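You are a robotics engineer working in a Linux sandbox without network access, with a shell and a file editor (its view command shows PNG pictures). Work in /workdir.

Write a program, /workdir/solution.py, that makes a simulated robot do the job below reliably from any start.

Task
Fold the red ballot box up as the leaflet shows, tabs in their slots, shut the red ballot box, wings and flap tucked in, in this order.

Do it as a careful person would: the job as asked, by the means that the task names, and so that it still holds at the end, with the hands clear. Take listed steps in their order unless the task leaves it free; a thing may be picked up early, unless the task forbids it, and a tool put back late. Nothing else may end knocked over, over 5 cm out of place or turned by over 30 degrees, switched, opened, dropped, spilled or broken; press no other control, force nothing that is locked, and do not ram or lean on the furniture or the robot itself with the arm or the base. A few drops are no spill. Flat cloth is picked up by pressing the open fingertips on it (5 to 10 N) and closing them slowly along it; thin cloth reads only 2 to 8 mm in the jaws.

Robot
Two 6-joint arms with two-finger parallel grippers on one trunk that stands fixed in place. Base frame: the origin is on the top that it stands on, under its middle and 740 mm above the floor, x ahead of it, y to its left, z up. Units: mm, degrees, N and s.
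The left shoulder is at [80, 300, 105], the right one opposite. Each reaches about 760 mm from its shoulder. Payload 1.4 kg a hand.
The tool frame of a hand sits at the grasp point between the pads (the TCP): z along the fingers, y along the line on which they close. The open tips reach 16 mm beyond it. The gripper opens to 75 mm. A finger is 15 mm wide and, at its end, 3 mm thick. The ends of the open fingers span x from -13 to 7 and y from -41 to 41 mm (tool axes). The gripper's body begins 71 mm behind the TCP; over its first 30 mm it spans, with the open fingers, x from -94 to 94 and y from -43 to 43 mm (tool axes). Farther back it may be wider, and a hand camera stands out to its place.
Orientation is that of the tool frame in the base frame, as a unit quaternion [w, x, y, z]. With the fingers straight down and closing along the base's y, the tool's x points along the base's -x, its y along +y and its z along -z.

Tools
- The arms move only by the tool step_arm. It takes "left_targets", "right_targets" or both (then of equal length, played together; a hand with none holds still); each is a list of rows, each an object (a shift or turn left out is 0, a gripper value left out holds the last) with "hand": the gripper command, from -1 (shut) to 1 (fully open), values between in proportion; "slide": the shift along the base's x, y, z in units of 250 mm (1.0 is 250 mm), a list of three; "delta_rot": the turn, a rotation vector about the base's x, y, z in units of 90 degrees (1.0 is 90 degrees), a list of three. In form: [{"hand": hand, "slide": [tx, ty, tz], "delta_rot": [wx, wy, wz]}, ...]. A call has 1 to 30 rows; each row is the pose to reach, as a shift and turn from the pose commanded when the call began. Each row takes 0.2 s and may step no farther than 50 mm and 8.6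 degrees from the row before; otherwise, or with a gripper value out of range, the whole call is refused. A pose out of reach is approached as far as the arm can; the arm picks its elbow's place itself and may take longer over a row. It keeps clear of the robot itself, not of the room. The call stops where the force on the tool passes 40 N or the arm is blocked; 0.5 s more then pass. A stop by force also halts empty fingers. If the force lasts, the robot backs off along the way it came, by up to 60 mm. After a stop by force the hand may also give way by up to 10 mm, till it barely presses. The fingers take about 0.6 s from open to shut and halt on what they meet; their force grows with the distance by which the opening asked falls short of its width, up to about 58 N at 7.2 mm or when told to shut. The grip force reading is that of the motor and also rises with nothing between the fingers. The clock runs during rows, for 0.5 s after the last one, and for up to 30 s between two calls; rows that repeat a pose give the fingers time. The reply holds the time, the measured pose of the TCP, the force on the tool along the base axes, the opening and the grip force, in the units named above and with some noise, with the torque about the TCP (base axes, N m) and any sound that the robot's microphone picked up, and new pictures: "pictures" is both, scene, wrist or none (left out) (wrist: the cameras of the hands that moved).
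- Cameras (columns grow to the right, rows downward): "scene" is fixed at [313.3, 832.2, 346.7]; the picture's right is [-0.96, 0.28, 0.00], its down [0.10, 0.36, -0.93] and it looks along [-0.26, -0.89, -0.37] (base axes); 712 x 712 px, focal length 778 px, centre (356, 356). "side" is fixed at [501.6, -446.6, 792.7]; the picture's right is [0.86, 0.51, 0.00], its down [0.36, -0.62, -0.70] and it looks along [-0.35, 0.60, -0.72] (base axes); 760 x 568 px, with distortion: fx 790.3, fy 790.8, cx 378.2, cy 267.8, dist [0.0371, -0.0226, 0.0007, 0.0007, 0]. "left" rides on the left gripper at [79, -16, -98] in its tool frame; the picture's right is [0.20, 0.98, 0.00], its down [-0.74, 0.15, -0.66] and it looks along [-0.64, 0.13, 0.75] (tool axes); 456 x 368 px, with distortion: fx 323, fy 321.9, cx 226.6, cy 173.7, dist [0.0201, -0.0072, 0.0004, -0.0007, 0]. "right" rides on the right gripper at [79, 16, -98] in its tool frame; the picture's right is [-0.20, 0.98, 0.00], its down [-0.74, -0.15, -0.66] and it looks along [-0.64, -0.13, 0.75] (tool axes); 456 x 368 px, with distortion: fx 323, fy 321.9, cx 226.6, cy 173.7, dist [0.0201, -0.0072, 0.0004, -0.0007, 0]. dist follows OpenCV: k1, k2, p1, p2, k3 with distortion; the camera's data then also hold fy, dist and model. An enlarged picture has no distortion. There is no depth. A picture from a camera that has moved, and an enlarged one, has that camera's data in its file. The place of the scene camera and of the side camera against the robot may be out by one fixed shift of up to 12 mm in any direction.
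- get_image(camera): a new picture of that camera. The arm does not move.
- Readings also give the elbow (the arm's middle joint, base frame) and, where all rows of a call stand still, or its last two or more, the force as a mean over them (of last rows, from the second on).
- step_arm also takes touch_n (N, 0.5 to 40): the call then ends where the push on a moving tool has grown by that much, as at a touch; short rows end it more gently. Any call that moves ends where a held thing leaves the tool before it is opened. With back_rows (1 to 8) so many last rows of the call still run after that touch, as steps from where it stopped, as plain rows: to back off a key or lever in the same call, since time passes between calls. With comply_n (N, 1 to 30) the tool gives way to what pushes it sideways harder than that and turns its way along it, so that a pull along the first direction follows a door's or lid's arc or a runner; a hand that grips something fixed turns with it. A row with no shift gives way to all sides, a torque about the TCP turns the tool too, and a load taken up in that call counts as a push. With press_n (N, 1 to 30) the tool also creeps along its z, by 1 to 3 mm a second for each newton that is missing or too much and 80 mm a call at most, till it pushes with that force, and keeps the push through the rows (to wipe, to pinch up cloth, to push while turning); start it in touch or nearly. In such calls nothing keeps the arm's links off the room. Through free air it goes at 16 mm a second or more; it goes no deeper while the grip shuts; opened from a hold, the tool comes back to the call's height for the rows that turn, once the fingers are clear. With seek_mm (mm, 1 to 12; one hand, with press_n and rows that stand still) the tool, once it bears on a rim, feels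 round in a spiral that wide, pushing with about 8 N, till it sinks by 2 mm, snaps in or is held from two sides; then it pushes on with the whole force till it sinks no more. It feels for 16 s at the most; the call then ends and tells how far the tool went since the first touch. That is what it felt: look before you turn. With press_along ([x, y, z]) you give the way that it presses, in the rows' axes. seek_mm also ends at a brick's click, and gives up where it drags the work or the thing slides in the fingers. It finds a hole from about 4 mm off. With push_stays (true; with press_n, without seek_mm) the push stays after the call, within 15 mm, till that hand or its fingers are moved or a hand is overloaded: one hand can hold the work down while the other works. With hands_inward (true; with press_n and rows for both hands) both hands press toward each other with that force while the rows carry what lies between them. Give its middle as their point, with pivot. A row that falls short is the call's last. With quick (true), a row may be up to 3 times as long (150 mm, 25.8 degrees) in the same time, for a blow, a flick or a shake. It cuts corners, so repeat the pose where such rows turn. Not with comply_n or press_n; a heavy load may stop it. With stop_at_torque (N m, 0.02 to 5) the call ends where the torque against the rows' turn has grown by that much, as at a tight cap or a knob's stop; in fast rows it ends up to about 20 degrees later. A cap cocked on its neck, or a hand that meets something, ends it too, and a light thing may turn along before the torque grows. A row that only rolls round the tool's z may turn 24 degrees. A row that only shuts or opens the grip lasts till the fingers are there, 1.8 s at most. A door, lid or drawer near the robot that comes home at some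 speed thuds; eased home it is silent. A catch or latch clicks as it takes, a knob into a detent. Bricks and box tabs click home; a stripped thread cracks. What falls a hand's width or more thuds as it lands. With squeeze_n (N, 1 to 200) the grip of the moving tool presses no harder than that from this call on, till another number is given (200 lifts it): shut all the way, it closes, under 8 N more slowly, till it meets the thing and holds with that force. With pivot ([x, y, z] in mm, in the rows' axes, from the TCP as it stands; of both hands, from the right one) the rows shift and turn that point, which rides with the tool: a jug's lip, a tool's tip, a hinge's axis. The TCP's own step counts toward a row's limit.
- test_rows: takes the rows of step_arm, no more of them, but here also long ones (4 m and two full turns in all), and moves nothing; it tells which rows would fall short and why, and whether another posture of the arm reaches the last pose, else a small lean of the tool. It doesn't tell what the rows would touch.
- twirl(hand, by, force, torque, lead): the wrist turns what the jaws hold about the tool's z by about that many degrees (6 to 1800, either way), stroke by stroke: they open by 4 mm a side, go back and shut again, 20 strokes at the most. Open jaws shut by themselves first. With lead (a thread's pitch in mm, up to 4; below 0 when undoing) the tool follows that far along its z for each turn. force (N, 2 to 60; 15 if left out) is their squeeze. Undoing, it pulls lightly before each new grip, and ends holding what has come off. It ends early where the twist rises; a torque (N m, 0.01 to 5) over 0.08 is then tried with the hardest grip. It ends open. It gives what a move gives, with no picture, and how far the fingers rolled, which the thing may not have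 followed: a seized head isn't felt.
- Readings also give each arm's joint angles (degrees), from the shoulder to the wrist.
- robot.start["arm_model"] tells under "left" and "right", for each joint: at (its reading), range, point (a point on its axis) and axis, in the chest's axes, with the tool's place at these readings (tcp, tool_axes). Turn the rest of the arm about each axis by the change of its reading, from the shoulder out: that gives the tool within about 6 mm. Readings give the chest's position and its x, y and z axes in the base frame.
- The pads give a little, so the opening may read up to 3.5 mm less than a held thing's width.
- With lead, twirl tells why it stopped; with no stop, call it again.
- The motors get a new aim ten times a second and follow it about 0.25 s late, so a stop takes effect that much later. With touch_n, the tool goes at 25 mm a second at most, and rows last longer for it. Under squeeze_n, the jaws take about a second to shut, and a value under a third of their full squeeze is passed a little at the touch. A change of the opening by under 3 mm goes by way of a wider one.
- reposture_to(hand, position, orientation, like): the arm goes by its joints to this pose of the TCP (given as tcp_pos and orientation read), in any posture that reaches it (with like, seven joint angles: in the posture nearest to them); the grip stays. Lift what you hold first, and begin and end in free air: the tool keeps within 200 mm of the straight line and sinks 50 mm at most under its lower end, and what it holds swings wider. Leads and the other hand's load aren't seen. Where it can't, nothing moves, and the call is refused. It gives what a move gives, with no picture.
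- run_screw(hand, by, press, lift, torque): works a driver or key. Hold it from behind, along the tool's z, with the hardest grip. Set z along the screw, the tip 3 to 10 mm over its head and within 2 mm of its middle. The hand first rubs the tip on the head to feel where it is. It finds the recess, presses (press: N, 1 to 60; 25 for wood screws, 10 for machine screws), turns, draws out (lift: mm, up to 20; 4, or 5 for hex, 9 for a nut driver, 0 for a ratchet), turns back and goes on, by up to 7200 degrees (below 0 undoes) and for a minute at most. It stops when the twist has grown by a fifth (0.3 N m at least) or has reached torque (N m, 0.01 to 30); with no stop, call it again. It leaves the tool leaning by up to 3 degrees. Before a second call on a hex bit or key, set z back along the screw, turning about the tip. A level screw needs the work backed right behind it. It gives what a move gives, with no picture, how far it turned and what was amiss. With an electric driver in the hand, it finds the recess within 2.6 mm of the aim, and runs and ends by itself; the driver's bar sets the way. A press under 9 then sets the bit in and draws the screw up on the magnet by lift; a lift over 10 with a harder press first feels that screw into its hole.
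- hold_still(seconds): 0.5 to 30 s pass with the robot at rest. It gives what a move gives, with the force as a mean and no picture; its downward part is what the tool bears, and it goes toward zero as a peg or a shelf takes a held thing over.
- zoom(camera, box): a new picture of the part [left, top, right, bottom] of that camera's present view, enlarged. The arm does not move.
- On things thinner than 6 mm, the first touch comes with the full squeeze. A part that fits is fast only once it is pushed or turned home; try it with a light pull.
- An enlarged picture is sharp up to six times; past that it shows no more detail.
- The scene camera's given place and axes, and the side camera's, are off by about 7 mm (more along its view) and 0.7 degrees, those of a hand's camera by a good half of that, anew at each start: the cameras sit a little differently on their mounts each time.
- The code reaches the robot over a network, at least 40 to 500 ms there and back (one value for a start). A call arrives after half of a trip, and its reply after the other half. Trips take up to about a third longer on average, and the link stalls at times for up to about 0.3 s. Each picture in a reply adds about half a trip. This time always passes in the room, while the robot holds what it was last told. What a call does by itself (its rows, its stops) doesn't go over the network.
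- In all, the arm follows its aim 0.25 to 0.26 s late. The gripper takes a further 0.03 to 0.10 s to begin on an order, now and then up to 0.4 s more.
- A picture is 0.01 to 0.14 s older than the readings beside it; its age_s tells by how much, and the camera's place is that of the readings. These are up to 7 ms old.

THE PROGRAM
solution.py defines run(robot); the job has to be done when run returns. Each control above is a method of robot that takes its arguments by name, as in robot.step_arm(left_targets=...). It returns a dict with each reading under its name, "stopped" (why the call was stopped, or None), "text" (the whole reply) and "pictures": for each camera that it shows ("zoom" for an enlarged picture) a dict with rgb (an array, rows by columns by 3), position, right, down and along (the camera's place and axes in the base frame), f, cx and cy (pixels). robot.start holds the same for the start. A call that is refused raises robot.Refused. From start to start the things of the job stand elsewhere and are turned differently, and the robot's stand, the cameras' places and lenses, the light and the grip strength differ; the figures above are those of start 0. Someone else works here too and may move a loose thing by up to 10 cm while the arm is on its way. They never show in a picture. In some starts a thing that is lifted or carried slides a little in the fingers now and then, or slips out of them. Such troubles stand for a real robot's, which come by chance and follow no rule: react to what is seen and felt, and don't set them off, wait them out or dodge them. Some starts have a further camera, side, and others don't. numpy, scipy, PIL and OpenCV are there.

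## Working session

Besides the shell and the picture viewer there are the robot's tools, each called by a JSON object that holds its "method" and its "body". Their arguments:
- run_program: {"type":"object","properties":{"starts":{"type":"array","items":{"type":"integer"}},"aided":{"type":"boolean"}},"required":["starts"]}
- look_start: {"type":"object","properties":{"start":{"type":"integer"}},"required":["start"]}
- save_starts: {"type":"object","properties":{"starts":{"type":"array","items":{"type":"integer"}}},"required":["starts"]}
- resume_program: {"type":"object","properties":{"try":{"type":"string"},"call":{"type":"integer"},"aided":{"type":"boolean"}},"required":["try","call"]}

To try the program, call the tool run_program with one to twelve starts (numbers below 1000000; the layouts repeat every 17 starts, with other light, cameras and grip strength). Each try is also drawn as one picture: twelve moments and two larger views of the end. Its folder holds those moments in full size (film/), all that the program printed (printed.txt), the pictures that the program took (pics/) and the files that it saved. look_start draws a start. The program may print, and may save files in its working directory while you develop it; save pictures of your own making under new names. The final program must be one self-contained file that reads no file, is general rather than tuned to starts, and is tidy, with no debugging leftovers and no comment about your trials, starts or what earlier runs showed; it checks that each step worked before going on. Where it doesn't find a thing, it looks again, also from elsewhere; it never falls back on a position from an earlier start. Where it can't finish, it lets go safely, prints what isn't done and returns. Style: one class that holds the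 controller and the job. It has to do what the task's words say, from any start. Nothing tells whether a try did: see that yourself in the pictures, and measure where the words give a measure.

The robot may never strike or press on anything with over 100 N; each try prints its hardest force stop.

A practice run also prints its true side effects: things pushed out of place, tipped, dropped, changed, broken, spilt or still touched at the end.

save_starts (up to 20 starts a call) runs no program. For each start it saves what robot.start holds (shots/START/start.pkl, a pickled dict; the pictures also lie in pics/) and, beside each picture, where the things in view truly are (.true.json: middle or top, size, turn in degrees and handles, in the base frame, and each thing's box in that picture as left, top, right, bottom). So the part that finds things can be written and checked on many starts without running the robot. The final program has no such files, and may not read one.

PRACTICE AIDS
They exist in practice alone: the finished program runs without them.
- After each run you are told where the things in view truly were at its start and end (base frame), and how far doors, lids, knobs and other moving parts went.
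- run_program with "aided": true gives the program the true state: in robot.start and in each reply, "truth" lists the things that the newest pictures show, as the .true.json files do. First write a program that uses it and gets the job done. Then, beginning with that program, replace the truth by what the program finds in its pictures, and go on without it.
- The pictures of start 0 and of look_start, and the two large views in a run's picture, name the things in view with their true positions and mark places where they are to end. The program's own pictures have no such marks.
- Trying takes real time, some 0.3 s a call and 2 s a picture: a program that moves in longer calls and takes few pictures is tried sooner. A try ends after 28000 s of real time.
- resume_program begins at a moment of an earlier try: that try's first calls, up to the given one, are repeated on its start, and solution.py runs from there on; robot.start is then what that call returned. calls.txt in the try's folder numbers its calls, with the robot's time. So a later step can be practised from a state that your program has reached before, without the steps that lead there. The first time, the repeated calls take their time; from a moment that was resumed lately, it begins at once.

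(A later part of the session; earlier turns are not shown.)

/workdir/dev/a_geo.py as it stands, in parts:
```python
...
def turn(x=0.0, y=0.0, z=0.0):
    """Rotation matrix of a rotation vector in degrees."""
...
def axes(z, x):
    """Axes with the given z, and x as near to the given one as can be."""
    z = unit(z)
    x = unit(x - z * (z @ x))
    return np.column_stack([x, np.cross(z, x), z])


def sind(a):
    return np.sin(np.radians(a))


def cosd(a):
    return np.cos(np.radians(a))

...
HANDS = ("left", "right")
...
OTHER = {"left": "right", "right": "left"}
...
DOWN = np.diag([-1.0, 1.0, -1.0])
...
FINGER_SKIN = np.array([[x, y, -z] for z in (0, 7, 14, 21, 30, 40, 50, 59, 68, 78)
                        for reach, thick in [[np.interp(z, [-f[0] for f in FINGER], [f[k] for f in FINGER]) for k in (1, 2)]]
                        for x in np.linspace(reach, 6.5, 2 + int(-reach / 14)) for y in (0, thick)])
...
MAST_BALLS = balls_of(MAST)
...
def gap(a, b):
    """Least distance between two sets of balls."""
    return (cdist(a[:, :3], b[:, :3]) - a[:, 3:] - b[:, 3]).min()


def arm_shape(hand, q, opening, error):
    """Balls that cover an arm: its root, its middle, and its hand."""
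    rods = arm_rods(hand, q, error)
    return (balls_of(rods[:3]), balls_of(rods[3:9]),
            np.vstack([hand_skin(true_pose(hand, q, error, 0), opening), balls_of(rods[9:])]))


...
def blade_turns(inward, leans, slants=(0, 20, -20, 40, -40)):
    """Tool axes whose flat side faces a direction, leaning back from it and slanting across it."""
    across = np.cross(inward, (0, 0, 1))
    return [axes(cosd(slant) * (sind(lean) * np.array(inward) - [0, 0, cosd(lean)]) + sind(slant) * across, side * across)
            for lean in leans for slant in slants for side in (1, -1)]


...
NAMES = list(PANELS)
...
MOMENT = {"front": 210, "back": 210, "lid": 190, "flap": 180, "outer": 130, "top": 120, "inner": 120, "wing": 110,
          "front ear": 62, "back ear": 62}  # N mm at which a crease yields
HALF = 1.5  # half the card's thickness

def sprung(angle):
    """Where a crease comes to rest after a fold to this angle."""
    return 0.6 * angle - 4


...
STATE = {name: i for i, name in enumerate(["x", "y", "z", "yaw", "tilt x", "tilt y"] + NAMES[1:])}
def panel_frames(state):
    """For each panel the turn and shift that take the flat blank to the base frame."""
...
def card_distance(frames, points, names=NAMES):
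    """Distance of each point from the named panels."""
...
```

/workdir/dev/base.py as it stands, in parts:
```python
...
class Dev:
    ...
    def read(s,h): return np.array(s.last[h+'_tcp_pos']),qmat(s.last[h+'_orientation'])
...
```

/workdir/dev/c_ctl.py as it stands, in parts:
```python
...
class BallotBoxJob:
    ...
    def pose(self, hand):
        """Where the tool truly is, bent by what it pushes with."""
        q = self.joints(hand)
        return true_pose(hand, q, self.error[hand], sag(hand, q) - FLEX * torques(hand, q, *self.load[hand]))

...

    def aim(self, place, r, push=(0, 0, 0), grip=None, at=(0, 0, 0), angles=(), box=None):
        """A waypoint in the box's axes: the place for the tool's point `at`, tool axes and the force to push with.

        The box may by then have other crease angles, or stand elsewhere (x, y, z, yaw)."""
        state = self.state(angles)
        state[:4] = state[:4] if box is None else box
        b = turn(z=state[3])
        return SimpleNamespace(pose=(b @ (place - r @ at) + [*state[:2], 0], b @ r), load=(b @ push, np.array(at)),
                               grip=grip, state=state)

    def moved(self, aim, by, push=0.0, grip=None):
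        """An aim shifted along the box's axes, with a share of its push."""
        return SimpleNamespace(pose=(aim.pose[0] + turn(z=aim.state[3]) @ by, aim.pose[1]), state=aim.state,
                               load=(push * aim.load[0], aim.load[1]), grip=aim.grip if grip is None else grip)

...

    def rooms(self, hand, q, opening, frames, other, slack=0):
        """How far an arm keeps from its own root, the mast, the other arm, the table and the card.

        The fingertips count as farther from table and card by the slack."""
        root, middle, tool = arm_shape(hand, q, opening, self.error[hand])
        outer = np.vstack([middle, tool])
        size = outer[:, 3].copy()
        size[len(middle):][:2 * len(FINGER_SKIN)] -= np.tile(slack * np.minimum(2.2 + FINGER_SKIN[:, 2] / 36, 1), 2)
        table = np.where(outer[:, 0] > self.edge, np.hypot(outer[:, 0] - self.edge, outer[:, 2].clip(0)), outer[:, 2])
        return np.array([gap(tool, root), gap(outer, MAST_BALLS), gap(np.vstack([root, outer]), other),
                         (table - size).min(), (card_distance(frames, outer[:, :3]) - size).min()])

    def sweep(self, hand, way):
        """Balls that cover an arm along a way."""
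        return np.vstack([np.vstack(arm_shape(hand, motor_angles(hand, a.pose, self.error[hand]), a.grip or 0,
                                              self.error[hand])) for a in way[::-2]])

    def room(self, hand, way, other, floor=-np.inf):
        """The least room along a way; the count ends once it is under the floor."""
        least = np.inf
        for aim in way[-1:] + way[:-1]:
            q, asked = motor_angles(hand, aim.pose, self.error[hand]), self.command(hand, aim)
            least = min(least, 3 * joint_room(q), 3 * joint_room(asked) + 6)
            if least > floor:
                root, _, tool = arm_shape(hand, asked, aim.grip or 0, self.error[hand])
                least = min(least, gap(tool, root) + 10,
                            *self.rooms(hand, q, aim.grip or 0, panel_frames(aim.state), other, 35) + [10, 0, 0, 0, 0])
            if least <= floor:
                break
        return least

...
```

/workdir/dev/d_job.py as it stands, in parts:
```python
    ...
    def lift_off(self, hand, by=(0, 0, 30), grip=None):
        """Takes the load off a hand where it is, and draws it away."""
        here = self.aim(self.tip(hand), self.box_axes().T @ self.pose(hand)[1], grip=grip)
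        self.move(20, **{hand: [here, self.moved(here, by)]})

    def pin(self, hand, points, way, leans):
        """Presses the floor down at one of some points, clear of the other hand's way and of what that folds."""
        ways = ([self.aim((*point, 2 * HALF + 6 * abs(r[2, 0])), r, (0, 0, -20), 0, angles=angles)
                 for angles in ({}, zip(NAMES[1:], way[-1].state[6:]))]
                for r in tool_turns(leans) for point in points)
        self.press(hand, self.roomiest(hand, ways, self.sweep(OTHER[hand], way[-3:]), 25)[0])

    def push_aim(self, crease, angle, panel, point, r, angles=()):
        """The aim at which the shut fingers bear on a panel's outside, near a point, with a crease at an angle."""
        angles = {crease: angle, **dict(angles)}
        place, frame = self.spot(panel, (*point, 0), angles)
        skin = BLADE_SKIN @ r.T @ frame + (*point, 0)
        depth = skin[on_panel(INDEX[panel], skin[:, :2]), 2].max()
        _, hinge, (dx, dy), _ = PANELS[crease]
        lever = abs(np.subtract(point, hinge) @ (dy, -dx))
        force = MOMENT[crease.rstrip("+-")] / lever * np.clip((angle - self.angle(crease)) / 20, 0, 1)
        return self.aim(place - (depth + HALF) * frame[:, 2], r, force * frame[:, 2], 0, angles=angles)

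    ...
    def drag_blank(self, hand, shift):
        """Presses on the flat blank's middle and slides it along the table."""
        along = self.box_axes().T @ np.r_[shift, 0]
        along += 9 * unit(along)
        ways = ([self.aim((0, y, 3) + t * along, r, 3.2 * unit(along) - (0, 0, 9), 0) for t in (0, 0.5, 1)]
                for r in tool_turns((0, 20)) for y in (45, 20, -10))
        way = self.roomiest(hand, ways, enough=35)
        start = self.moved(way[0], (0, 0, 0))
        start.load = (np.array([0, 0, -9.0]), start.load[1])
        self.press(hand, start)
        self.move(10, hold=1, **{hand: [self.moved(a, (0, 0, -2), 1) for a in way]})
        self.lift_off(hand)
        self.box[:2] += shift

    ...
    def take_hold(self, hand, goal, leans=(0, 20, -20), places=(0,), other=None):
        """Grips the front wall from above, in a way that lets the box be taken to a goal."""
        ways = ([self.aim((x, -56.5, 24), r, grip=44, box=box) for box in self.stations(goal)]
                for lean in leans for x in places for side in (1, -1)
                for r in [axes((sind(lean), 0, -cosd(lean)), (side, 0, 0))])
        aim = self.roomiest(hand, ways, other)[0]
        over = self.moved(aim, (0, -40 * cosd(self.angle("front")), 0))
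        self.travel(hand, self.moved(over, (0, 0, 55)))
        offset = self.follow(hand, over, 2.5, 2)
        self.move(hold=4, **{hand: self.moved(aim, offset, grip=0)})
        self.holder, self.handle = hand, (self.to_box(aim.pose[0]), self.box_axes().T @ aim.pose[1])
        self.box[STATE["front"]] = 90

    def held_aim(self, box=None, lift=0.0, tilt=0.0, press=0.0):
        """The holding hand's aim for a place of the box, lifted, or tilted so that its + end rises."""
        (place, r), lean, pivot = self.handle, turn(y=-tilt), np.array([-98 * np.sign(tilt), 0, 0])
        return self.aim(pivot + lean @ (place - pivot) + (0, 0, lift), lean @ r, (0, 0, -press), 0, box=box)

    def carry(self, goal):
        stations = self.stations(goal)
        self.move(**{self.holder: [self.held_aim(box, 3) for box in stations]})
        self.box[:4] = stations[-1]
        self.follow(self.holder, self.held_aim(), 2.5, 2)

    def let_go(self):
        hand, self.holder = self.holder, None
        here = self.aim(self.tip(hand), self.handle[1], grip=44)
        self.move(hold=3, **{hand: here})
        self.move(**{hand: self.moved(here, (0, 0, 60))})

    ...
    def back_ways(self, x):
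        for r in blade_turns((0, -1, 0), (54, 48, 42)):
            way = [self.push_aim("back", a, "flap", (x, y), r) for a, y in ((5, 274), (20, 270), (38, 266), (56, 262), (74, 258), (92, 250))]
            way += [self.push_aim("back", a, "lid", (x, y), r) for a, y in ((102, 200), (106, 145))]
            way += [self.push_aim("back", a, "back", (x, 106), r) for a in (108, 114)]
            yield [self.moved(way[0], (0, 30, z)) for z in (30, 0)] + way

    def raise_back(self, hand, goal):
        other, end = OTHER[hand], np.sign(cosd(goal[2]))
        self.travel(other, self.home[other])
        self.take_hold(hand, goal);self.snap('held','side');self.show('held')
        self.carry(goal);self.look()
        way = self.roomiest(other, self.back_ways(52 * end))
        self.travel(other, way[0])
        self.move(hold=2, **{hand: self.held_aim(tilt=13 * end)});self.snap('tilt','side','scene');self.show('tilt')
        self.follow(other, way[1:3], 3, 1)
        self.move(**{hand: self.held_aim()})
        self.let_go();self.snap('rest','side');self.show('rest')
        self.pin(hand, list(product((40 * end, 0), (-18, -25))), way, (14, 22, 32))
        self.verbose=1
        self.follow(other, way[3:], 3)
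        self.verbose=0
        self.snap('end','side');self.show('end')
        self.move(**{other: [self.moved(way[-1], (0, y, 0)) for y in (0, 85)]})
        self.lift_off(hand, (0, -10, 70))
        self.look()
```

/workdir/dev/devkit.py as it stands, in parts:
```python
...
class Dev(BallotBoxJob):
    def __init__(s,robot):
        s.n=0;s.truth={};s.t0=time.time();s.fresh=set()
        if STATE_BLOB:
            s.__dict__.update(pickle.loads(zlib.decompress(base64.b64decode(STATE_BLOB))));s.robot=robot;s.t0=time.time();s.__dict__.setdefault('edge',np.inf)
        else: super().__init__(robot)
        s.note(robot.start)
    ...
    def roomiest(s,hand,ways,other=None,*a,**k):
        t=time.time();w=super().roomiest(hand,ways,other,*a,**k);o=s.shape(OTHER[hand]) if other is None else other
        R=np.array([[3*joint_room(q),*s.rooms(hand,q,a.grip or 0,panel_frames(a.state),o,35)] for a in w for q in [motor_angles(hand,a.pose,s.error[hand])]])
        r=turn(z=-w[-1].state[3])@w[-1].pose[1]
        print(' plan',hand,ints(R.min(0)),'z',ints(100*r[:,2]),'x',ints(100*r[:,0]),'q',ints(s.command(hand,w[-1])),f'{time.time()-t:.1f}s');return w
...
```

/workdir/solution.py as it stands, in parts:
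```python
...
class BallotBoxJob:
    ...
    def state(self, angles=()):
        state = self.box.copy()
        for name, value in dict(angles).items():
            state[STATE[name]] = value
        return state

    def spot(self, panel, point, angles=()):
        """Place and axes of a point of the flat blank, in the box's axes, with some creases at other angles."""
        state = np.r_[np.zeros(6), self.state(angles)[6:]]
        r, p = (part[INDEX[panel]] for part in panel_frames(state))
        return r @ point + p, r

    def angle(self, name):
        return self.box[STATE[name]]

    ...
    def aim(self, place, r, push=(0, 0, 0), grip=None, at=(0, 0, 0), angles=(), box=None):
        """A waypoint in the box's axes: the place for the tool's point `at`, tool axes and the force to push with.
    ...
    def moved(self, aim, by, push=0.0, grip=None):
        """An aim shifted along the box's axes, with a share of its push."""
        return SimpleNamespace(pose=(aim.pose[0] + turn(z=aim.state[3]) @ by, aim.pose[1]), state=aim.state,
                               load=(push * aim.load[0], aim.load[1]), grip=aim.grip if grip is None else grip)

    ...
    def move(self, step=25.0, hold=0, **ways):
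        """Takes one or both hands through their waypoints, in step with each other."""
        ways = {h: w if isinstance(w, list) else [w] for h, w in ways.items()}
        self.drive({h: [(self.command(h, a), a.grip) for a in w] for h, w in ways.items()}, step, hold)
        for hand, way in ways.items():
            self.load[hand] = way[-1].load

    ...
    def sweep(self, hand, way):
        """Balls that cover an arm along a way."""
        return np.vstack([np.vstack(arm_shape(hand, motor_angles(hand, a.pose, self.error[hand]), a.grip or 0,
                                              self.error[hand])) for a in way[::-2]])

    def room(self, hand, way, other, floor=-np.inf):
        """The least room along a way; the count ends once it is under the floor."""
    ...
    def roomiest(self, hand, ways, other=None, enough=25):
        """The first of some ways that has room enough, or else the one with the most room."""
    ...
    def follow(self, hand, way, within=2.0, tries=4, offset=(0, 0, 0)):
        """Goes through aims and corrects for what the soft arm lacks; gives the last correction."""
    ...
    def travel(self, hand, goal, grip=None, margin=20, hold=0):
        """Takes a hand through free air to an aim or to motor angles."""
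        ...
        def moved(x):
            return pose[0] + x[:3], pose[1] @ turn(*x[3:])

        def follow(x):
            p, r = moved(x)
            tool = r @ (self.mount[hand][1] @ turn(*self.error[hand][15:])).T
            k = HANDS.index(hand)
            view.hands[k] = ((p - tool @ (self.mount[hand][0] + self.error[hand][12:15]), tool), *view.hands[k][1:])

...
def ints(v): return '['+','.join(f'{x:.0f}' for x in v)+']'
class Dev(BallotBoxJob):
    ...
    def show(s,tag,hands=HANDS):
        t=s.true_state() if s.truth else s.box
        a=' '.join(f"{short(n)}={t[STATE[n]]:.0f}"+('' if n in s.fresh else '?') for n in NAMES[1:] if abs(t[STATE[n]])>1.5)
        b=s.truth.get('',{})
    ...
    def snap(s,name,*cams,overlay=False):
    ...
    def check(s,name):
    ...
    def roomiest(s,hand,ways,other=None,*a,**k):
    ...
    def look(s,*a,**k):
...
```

```bash
cd /workdir; cat >> dev/d_job.py <<'E'

    # ------------------------------------------------------------ ears and side walls

    def ear_ways(self, wall, end, top=146):
        name, side = f"{wall} ear{MARK[end]}", 1 if wall == "back" else -1
        first = self.angle(name)
        angles = np.linspace(first - 12, top, 2 + int((top - first) / 24))
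        for lean, swing, roll in product((40, 50, 28), (0.3, 0), range(0, 360, 45)):
            r = turn(y=end * lean) @ turn(z=roll) @ DOWN
            way = [self.push_aim(name, a, name, (134 * end, 76 * side), turn(z=-end * side * swing * (a - 30)) @ r)
                   for a in angles]
            yield [self.moved(way[0], (30 * end, 5 * side, 30))] + way

    def fold_ear(self, hand, wall, end):
        name = f"{wall} ear{MARK[end]}"
        way = self.roomiest(hand, self.ear_ways(wall, end), enough=20)
        self.travel(hand, way[0])
        self.follow(hand, way[1:], 2);self.snap('ear','side');self.show('ear')
        self.box[STATE[name]] = sprung(way[-1].state[STATE[name]])
        back = [self.moved(a, (0, 0, 0)) for a in way[::-1] if a.state[STATE[name]] > self.angle(name) - 30]
        self.move(**{hand: back + [self.moved(back[-1], (30 * end, 0, 30))]})

    def side_ways(self, end):
        outer, inner = "outer" + MARK[end], "inner" + MARK[end]
        for y, r in product((0, 30, -30), blade_turns((-end, 0, 0), (54, 48, 42))):
            way = [self.push_aim(outer, a, inner, (x * end, y), r) for a, x in ((9, 216), (28, 213), (50, 210), (72, 208), (92, 205))]
            yield [self.moved(way[0], (30 * end, 0, z)) for z in (30, 0)] + way

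    def raise_side(self, hand, end):
        way = self.roomiest(hand, self.side_ways(end), enough=18)
        self.travel(hand, way[0])
        self.move(hold=2, **{self.holder: self.held_aim(tilt=8 * end)});self.snap('tilt','side');self.show('tilt')
        self.follow(hand, way[1:3], 3, 1)
        self.move(**{self.holder: self.held_aim(press=4)})
        self.follow(hand, way[3:], 3, 1);self.snap('side','side');self.show('side')
        self.move(**{hand: [self.moved(a, (12 * end, 0, -8)) for a in way[:-4:-1]] + [self.moved(way[-3], (45 * end, 0, -10))]})
        self.box[STATE["outer" + MARK[end]]] = sprung(92)

    def roll_ways(self, end):
        outer, top, inner = (name + MARK[end] for name in ("outer", "top", "inner"))
        for slant, side, y in product((0, 15, 30), (-1, 1), (-10, 10)):
            way = []
            for wall, roll, lean in ((self.angle(outer) - 14, 0, 38), (62, 10, 36), (82, 18, 32), (90, 38, 26), (90, 62, 22),
                                     (90, 86, 20), (90, 108, 16), (90, 130, 10), (90, 150, 3), (90, 166, 0), (90, 180, 0)):
                angles = {outer: wall, top: roll / 2, inner: roll / 2}
                place, frame = self.spot(inner, (214 * end, y, -HALF), angles)
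                r = turn(x=slant) @ turn(y=end * lean) @ axes((0, 0, -1), (0, side, 0))
                grip = 70 if roll < 90 else (100.5 - end * place[0]) / cosd(lean)
                push = MOMENT["inner"] / 50 * frame[:, 2] * min(1, (roll + 1) / 18) if roll < 90 else (-2.5 * end, 0, -2.4 * sind(roll))
                way.append(self.aim(place, r, push, grip, (0, -end * np.sign(r[0, 1]) * grip / 2, 0), angles))
            yield [self.moved(way[0], (25 * end, 0, 0))] + way

    def roll_side(self, hand, end):
        way = self.roomiest(hand, self.roll_ways(end), enough=18)
        self.travel(hand, way[0])
        self.verbose=2
        offset = self.follow(hand, way[1:], 2, 1)
        self.verbose=0
        self.move(hold=4, **{hand: self.moved(way[-1], offset, 1, 0)});self.snap('pinch');self.show('pinch')
        self.move(hold=3, **{hand: self.moved(way[-1], offset, 0, 30)})
        self.move(**{hand: self.moved(way[-1], (0, 0, 70), 0, 30)})
        self.look()
E
python3 - <<'E'
p='/workdir/dev/a_geo.py';s=open(p).read()
s=s.replace('HALF = 1.5','MARK = {1: "+", -1: "-"}  # the ends of the box\nHALF = 1.5')
open(p,'w').write(s)
E
cat > dev/exp.py <<'E'
def run(robot):
    s=Dev(robot);s.home={h:np.array([0,15,82,78,90,0.]) for h in HANDS}
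    s.raise_back('right',(205,-95,-15));s.check('back')
E
./mk 027_start11 front
cat > /tmp/s1.py <<'E'
G={};exec(open('/workdir/solution.py').read(),G);globals().update(G)
from multiprocessing import Pool
class R: start={}
s=Dev(R());s.error={h:np.zeros(18) for h in HANDS};s.edge=400
def best(hand,ways,other):
    m=0
    for w in ways:
        m=max(m,s.room(hand,w,other,m))
        if m>24: break
    return m
def f(g):
    s.box[:]=0;s.box[[0,1,3]]=g;s.box[STATE['front']]=90;s.box[STATE['back']]=65;e=-1
    hw=[[s.aim((x,-56.5,24),axes((sind(l),0,-cosd(l)),(sd,0,0)),grip=44)] for l in(-20,) for x in(35,) for sd in(1,-1)]
    rm=[s.room('right',w,MAST_BALLS) for w in hw];o=s.sweep('right',hw[int(np.argmax(rm))])
    out=[max(rm),best('left',s.ear_ways('front',e),o),best('left',s.ear_ways('back',e),o)]
    s.box[STATE['front ear-']]=s.box[STATE['back ear-']]=85
    out.append(best('left',s.side_ways(e),o));s.box[STATE['outer-']]=51;out.append(best('left',s.roll_ways(e),o))
    return g,ints(out)
for r in Pool(2).map(f,list(product((200,235),(-40,-90),(-75,-90,-105,-120)))): print(*r)
E
OMP_NUM_THREADS=1 python3 /tmp/s1.py
```

```text
/workdir/runs/027_start11/ck_front.pkl call 99
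(200, -40, -75) [39,21,13,0,0]
(200, -40, -90) [40,26,13,11,0]
(200, -40, -105) [40,23,13,30,12]
(200, -40, -120) [40,24,9,27,13]
(200, -90, -75) [39,16,14,19,0]
(200, -90, -90) [9,27,14,25,12]
(200, -90, -105) [10,26,14,30,13]
(200, -90, -120) [33,25,9,25,13]
(235, -40, -75) [39,21,13,7,0]
(235, -40, -90) [40,26,13,29,13]
(235, -40, -105) [40,23,14,31,11]
(235, -40, -120) [41,24,6,26,13]
(235, -90, -75) [39,21,14,28,7]
(235, -90, -90) [38,27,14,29,12]
(235, -90, -105) [26,26,14,31,13]
(235, -90, -120) [40,24,7,28,13]
```

{"method": "resume_program", "body": {"try": "027_start11", "call": 99, "aided": true}}

```text
start 11: the program ran to its end; ended at 284 s after 38 calls; force stops 0; side effects: none; picture: runs/028_start11/film.png
truly, at the start (base frame, mm): red ballot box middle [186.0, 17.0, 2.0], turned 80.0 degrees; red ballot box right inner wall middle [223.0, 212.0, 2.0], turned to 0.0 degrees (shut 90.0, open 0.0); red ballot box right front ear middle [293.0, 119.0, 2.0], turned to -0.0 degrees (shut 90.0, open 0.0); red ballot box right wall top middle [216.0, 179.0, 2.0], turned to 0.0 degrees (shut 90.0, open 0.0); red ballot box left front ear middle [250.0, -117.0, 2.0], turned to -0.0 degrees (shut 90.0, open 0.0); red ballot box right outer wall middle [210.0, 144.0, 2.0], turned to -0.0 degrees (shut 90.0, open 0.0); red ballot box left inner wall middle [150.0, -179.0, 2.0], turned to 0.0 degrees (shut 90.0, open 0.0); red ballot box left wall top middle [157.0, -146.0, 2.0], turned to 0.0 degrees (shut 90.0, open 0.0); red ballot box left outer wall middle [163.0, -111.0, 2.0], turned to -0.0 degrees (shut 90.0, open 0.0); red ballot box right back ear middle [123.0, 150.0, 2.0], turned to -0.0 degrees (shut 90.0, open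 0.0); red ballot box front wall middle [273.0, 1.0, 2.0], turned to 0.0 degrees (shut 90.0, open 0.0); red ballot box left back ear middle [80.0, -86.0, 2.0], turned to 0.0 degrees (shut 90.0, open 0.0); red ballot box right lid wing middle [34.0, 157.0, 2.0], turned to 0.0 degrees (shut 90.0, open 0.0); red ballot box back wall middle [100.0, 32.0, 2.0], turned to -0.0 degrees (shut 90.0, open 0.0)
truly, at the end (base frame, mm): red ballot box middle [202.0, -103.0, 2.0], turned -15.0 degrees; red ballot box lid middle [234.0, 17.0, 99.0], turned to 0.7 degrees (shut 90.0, open 0.0); red ballot box right lid wing middle [340.0, -12.0, 99.0], turned to 0.8 degrees (shut 90.0, open 0.0); red ballot box front wall middle [186.0, -166.0, 31.0], turned to 73.2 degrees (shut 90.0, open 0.0); red ballot box back wall middle [221.0, -31.0, 28.0], turned to 55.1 degrees (shut 90.0, open 0.0); red ballot box right back ear middle [337.0, -63.0, 26.0], turned to 0.8 degrees (shut 90.0, open 0.0); red ballot box right front ear middle [301.0, -198.0, 30.0], turned to -2.5 degrees (shut 90.0, open 0.0); red ballot box tuck flap middle [246.0, 61.0, 167.0], turned to 0.6 degrees (shut 90.0, open 0.0); red ballot box right outer wall middle [328.0, -136.0, 2.0], turned to 0.4 degrees (shut 90.0, open 0.0); red ballot box right wall top middle [362.0, -145.0, 2.0], turned to 0.0 degrees (shut 90.0, open 0.0); red ballot box left lid wing middle [127.0, 44.0, 99.0], turned to 1.0 degrees (shut 90.0, open 0.0); red ballot box left front ear middle [70.0, -136.0, 30.0], turned to -1.8 degrees (shut 90.0, open 0.0); red ballot box right inner wall middle [395.0, -154.0, 2.0], turned to 0.0 degrees (shut 90.0, open 0.0); red ballot box left back ear middle [105.0, -2.0, 27.0], turned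 to 1.2 degrees (shut 90.0, open 0.0); red ballot box left outer wall middle [77.0, -70.0, 2.0], turned to 0.1 degrees (shut 90.0, open 0.0); red ballot box left wall top middle [43.0, -61.0, 2.0], turned to 1.0 degrees (shut 90.0, open 0.0)
truly, parts that move: red ballot box right inner wall turns from 90 (shut) to 0 (open) degrees: 0 at the start, 0 to 0 on the way, 0 at the end; red ballot box right front ear turns from 90 (shut) to 0 (open) degrees: -0 at the start, -15.4 to -0 on the way, -2.5 at the end; red ballot box right wall top turns from 90 (shut) to 0 (open) degrees: 0 at the start, 0 to 0 on the way, 0 at the end; red ballot box left front ear turns from 90 (shut) to 0 (open) degrees: -0 at the start, -15.4 to -0 on the way, -1.8 at the end; red ballot box right outer wall turns from 90 (shut) to 0 (open) degrees: -0 at the start, -0 to 1.9 on the way, 0.4 at the end; red ballot box left inner wall turns from 90 (shut) to 0 (open) degrees: 0 at the start, 0 to 1.5 on the way, 1.1 at the end; red ballot box left wall top turns from 90 (shut) to 0 (open) degrees: 0 at the start, 0 to 5.6 on the way, 1 at the end; red ballot box left outer wall turns from 90 (shut) to 0 (open) degrees: -0 at the start, -0 to 2.6 on the way, 0.1 at the end
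 plan right [70,77,113,107,61,43] z [0,0,-100] x [-100,0,0] q [37,-9,132,57,87,53] 0.1s
 lack[-1,1,-5]off[0,0,0]#102 R[1,-63,29]f[-0,-1,0]g45 [211,13,2] 79/0 
 lack[1,0,0]off[-1,1,-4]#103 R[-1,-62,24]f[0,0,-0]g45 [211,13,2] 79/0 
held#105 L[312,-110,136]f[-0,0,0]g0 R[-0,-58,24]f[1,-1,2]g2 [213,14,2] 79/0 F=90 fe+=-2 fe-=-2
 lack[-2,-3,-1]off[0,0,0]#107 R[2,-53,25]f[1,1,2]g2 [207,-98,2] -15/0 
 lack[-0,-1,-0]off[-1,-2,-0]#108 R[0,-56,24]f[1,1,0]g2 [205,-99,2] -15/0 F=89 fe+=-2 fe-=-2
look#110  [205,-99,2] -15/0 
 plan left [94,99,112,18,17,35] z [34,-76,-55] x [-94,-28,-20] q [44,12,132,-11,58,56] 0.3s
tilt#114 L[53,304,38]f[0,-0,0]g0 R[-14,-55,47]f[2,-0,3]g2 [198,-97,26] -16/10 F=89 fe+=-2 fe-=-2 o-=3 t-=6
 lack[-2,-0,-2]off[0,0,0]#115 L[54,305,8]f[-1,1,0]g0 [197,-97,26] -16/10 
 lack[1,-1,2]off[-1,-0,-1]#116 L[51,275,4]f[1,1,0]g0 [197,-97,26] -16/10 
rest#120 L[50,275,4]f[1,1,-0]g0 R[-4,-59,82]f[0,-0,-1]g44 [203,-103,2] -15/0 F=82 B=2 L=2 fe+=-2 fe-=-2
 plan right [130,100,173,39,40,12] z [-19,32,-93] x [-98,-3,19] q [19,6,135,40,79,33] 5.2s
 lack[1,-4,5]off[0,0,0]#124 L[51,265,59]f[-1,3,-1]g0 [202,-104,2] -15/0 F=73 B=10 L=9 P=3 fe+=-3 fe-=-2
 lack[-2,2,0]off[1,-3,4]#125 L[54,224,125]f[-1,2,-1]g0 [202,-104,2] -15/0 F=73 B=26 L=14 P=5 fe+=-3 fe-=-2
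 lack[2,0,3]off[-0,-2,4]#126 L[50,174,167]f[-0,2,-2]g0 [202,-104,2] -15/0 F=73 B=45 L=13 P=4 fe+=-3 fe-=-2
 lack[3,-1,-4]off[1,-1,6]#127 L[49,117,198]f[-2,2,-0]g0 [202,-104,2] -15/0 F=73 B=64 L=12 P=4 fe+=-3 fe-=-2
 lack[1,2,-6]off[3,-2,3]#128 L[51,52,201]f[-1,2,-1]g0 [202,-104,2] -15/0 F=73 B=83 L=11 P=4 fe+=-2 fe-=-2
 lack[-5,3,-11]off[4,-1,-1]#129 L[57,28,154]f[0,1,1]g0 [203,-104,2] -15/0 F=73 B=96 L=8 fe+=-2 fe-=-2
 lack[-2,7,-5]off[0,1,-11]#130 L[54,30,93]f[0,1,3]g0 [203,-104,2] -15/0 F=73 B=104 L=5 fe+=-2 fe-=-2
 lack[-1,8,-9]off[-1,6,-15]#131 L[53,38,59]f[-0,1,2]g0 [203,-104,2] -15/0 F=73 B=109 fe+=-2 fe-=-2
 lack[1,-1,3]off[-2,12,-22]#132 L[51,41,46]f[-0,1,3]g0 [203,-104,2] -15/0 
end#133 L[51,41,46]f[-0,1,3]g0 R[41,-25,8]f[0,-1,24]g0 [203,-104,2] -15/0 
look#137  [202,-103,2] -15/0 F=73 B=55 fe+=-2 fe-=-2
CHECK back call 137 t 282.2 real 94
```

```bash
cd /workdir; python3 - <<'E'
p='dev/c_ctl.py';s=open(p).read()
a=s.index('    def rooms(');b=s.index('    def sweep(')
s=s[:a]+'''    def rooms(self, hand, q, opening, frames, other, touch=None):
        """How far an arm keeps from its own root, the mast, the other arm, the table and the card.

        At work the fingers need less room, and none from the panels that they are to touch."""
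        root, middle, tool = arm_shape(hand, q, opening, self.error[hand])
        outer = np.vstack([middle, tool])
        size, slack = outer[:, 3], np.zeros(len(outer))
        if touch is not None:
            slack[len(middle):][:2 * len(FINGER_SKIN)] = np.tile(np.minimum(2.2 + FINGER_SKIN[:, 2] / 36, 1), 2)
        table = np.where(outer[:, 0] > self.edge, np.hypot(outer[:, 0] - self.edge, outer[:, 2].clip(0)), outer[:, 2])
        card = np.minimum(card_distance(frames, outer[:, :3], [n for n in NAMES if n not in (touch or ())]) + 8 * slack,
                          card_distance(frames, outer[:, :3], touch or ()) + 35 * slack)
        return np.array([gap(tool, root), gap(outer, MAST_BALLS), gap(np.vstack([root, outer]), other),
                         (table + 35 * slack - size).min(), (card - size).min()])

'''+s[b:]
s=s.replace("panel_frames(aim.state), other, 35)","panel_frames(aim.state), other, aim.touch)")
s=s.replace("angles=(), box=None):\n        \"\"\"A waypoint","angles=(), box=None, touch=()):\n        \"\"\"A waypoint")
s=s.replace("grip=grip, state=state)","grip=grip, state=state, touch=touch)")
s=s.replace("aim.pose[1]), state=aim.state,\n                               load=","aim.pose[1]), state=aim.state,\n                               touch=aim.touch, load=")
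open(p,'w').write(s)
p='dev/devkit.py';s=open(p).read()
s=s.replace("panel_frames(a.state),o,35)","panel_frames(a.state),o,a.touch)").replace("s.t0=time.time();s.__dict__.setdefault","s.t0=time.time();s.verbose=0;s.__dict__.setdefault")
open(p,'w').write(s)
p='dev/d_job.py';s=open(p).read()
s=s.replace("(0, 0, -20), 0, angles=angles)","(0, 0, -20), 0, angles=angles, touch=[\"floor\"])")
s=s.replace("self.sweep(OTHER[hand], way[-3:]), 25)","self.sweep(OTHER[hand], way[-3:]), 20)")
s=s.replace("force * frame[:, 2], 0, angles=angles)","force * frame[:, 2], 0, angles=angles,\n                        touch=[panel, *touch])").replace("point, r, angles=()):","point, r, angles=(), touch=()):")
s=s.replace("(0, 0, 9), 0) for t","(0, 0, 9), 0, touch=NAMES) for t")
s=s.replace("grip=44, box=box)","grip=44, box=box, touch=[\"front\"])")
s=s.replace('''            way += [self.push_aim("back", a, "back", (x, 106), r) for a in (108, 114)]''','''            way += [self.push_aim("back", a, "back", (x, 106), r, {"lid": 1.6 * min(0, 110 - a)}, ["lid"]) for a in (108, 118, 128)]''')
s=s.replace("(-18, -25))), way, (14, 22, 32))","(-14, -22))), way, (8, 14, 22))")
s=s.replace("        self.verbose=1\n","").replace("self.follow(other, way[3:], 3)\n        self.verbose=0\n","self.follow(other, way[3:], 3)\n")
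s=s.replace("turn(z=-end * side * swing * (a - 30)) @ r)","turn(z=-end * side * swing * (a - 30)) @ r, (),\n                                 [\"floor\", \"outer\" + MARK[end]])")
s=s.replace("(0, -end * np.sign(r[0, 1]) * grip / 2, 0), angles))","(0, -end * np.sign(r[0, 1]) * grip / 2, 0), angles,\n                                    touch=[outer, top, inner, \"floor\", \"front ear\" + MARK[end], \"back ear\" + MARK[end]]))")
s=s.replace("        self.lift_off(hand, (0, -10, 70))","        self.lift_off(hand, (0, 0, 80))")
open(p,'w').write(s)
E
cat > dev/exp.py <<'E'
def run(robot):
    s=Dev(robot);s.home={h:np.array([0,15,82,78,90,0.]) for h in HANDS}
    s.raise_back('right',(205,-95,-15));s.check('back')
    s.travel('left',s.home['left'])
    s.take_hold('right',(220,-80,-55));s.carry((220,-80,-55));s.let_go();s.look()
    s.take_hold('right',(220,-55,-98),(-20,),(35,));s.carry((220,-55,-98));s.look();s.check('B')
    s.move(right=s.held_aim(press=4))
    for w in('front','back'): s.fold_ear('left',w,-1);s.look()
    s.check('ears')
    s.raise_side('left',-1);s.look();s.check('side')
    s.roll_side('left',-1);s.check('roll')
E
./mk 027_start11 front;python3 dev/off.py 2>&1 | tail -14
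```

```text
/workdir/runs/027_start11/ck_front.pkl call 99
 plan right [70,77,113,108,61,30] z [0,0,-100] x [-100,0,0] q [37,-9,132,57,87,53] 0.1s
 plan left [94,98,106,18,17,24] z [34,-76,-55] x [-94,-28,-20] q [45,14,132,-12,60,57] 0.5s
 plan right [102,90,146,46,40,7] z [-0,37,-93] x [-100,0,0] q [23,-5,145,37,82,39] 3.7s
 plan right [43,55,68,235,61,31] z [0,0,-100] x [100,0,0] q [68,-5,128,56,86,-56] 0.0s
 plan right [95,26,88,256,59,30] z [-34,-0,-94] x [94,-0,-34] q [63,-16,137,39,80,-17] 0.0s
 plan left [52,40,98,43,58,28] z [53,-37,-77] x [-57,-82,-0] q [42,24,107,55,48,0] 0.1s
 plan left [100,136,140,39,25,22] z [63,44,-64] x [57,-82,-0] q [34,6,142,-10,68,73] 0.4s
 plan left [75,45,184,72,22,35] z [81,-0,-59] x [-0,-100,0] q [26,-1,125,36,38,31] 0.1s
 plan left [75,60,112,17,58,35] z [0,0,-100] x [-0,-100,0] q [49,22,99,59,87,43] 0.3s
```

```bash
cd /workdir; ls dev runs | head -80; wc -l dev/*.py
```

```text
dev:
a_geo.py
b_vis.py
base.py
c_ctl.py
cal1.py
cal2.py
cal3.py
d_job.py
devkit.py
dry.py
exp.py
geo.py
kin.py
mont.py
off.py
old_drag.py
rect.py
t_find.py
vis.py

runs:
002_start13
002_start16
003_start13
004_start11
005_start11
006_start11
007_start3
008_start11
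009_start3
009_start8
010_start11
010_start3
011_start11
012_start11
013_start11
014_start11
014_start3
015_start11
016_start11
017_start11
018_start11
019_start11
020_start11
021_start11
022_start11
023_start11
024_start11
025_start11
026_start11
027_start11
028_start11
   372 dev/a_geo.py
   177 dev/b_vis.py
    85 dev/base.py
   444 dev/c_ctl.py
    26 dev/cal1.py
    33 dev/cal2.py
    32 dev/cal3.py
   222 dev/d_job.py
    94 dev/devkit.py
    32 dev/dry.py
    11 dev/exp.py
    15 dev/geo.py
    39 dev/kin.py
    17 dev/mont.py
    27 dev/off.py
    60 dev/old_drag.py
    19 dev/rect.py
     9 dev/t_find.py
   165 dev/vis.py
  1879 total
```

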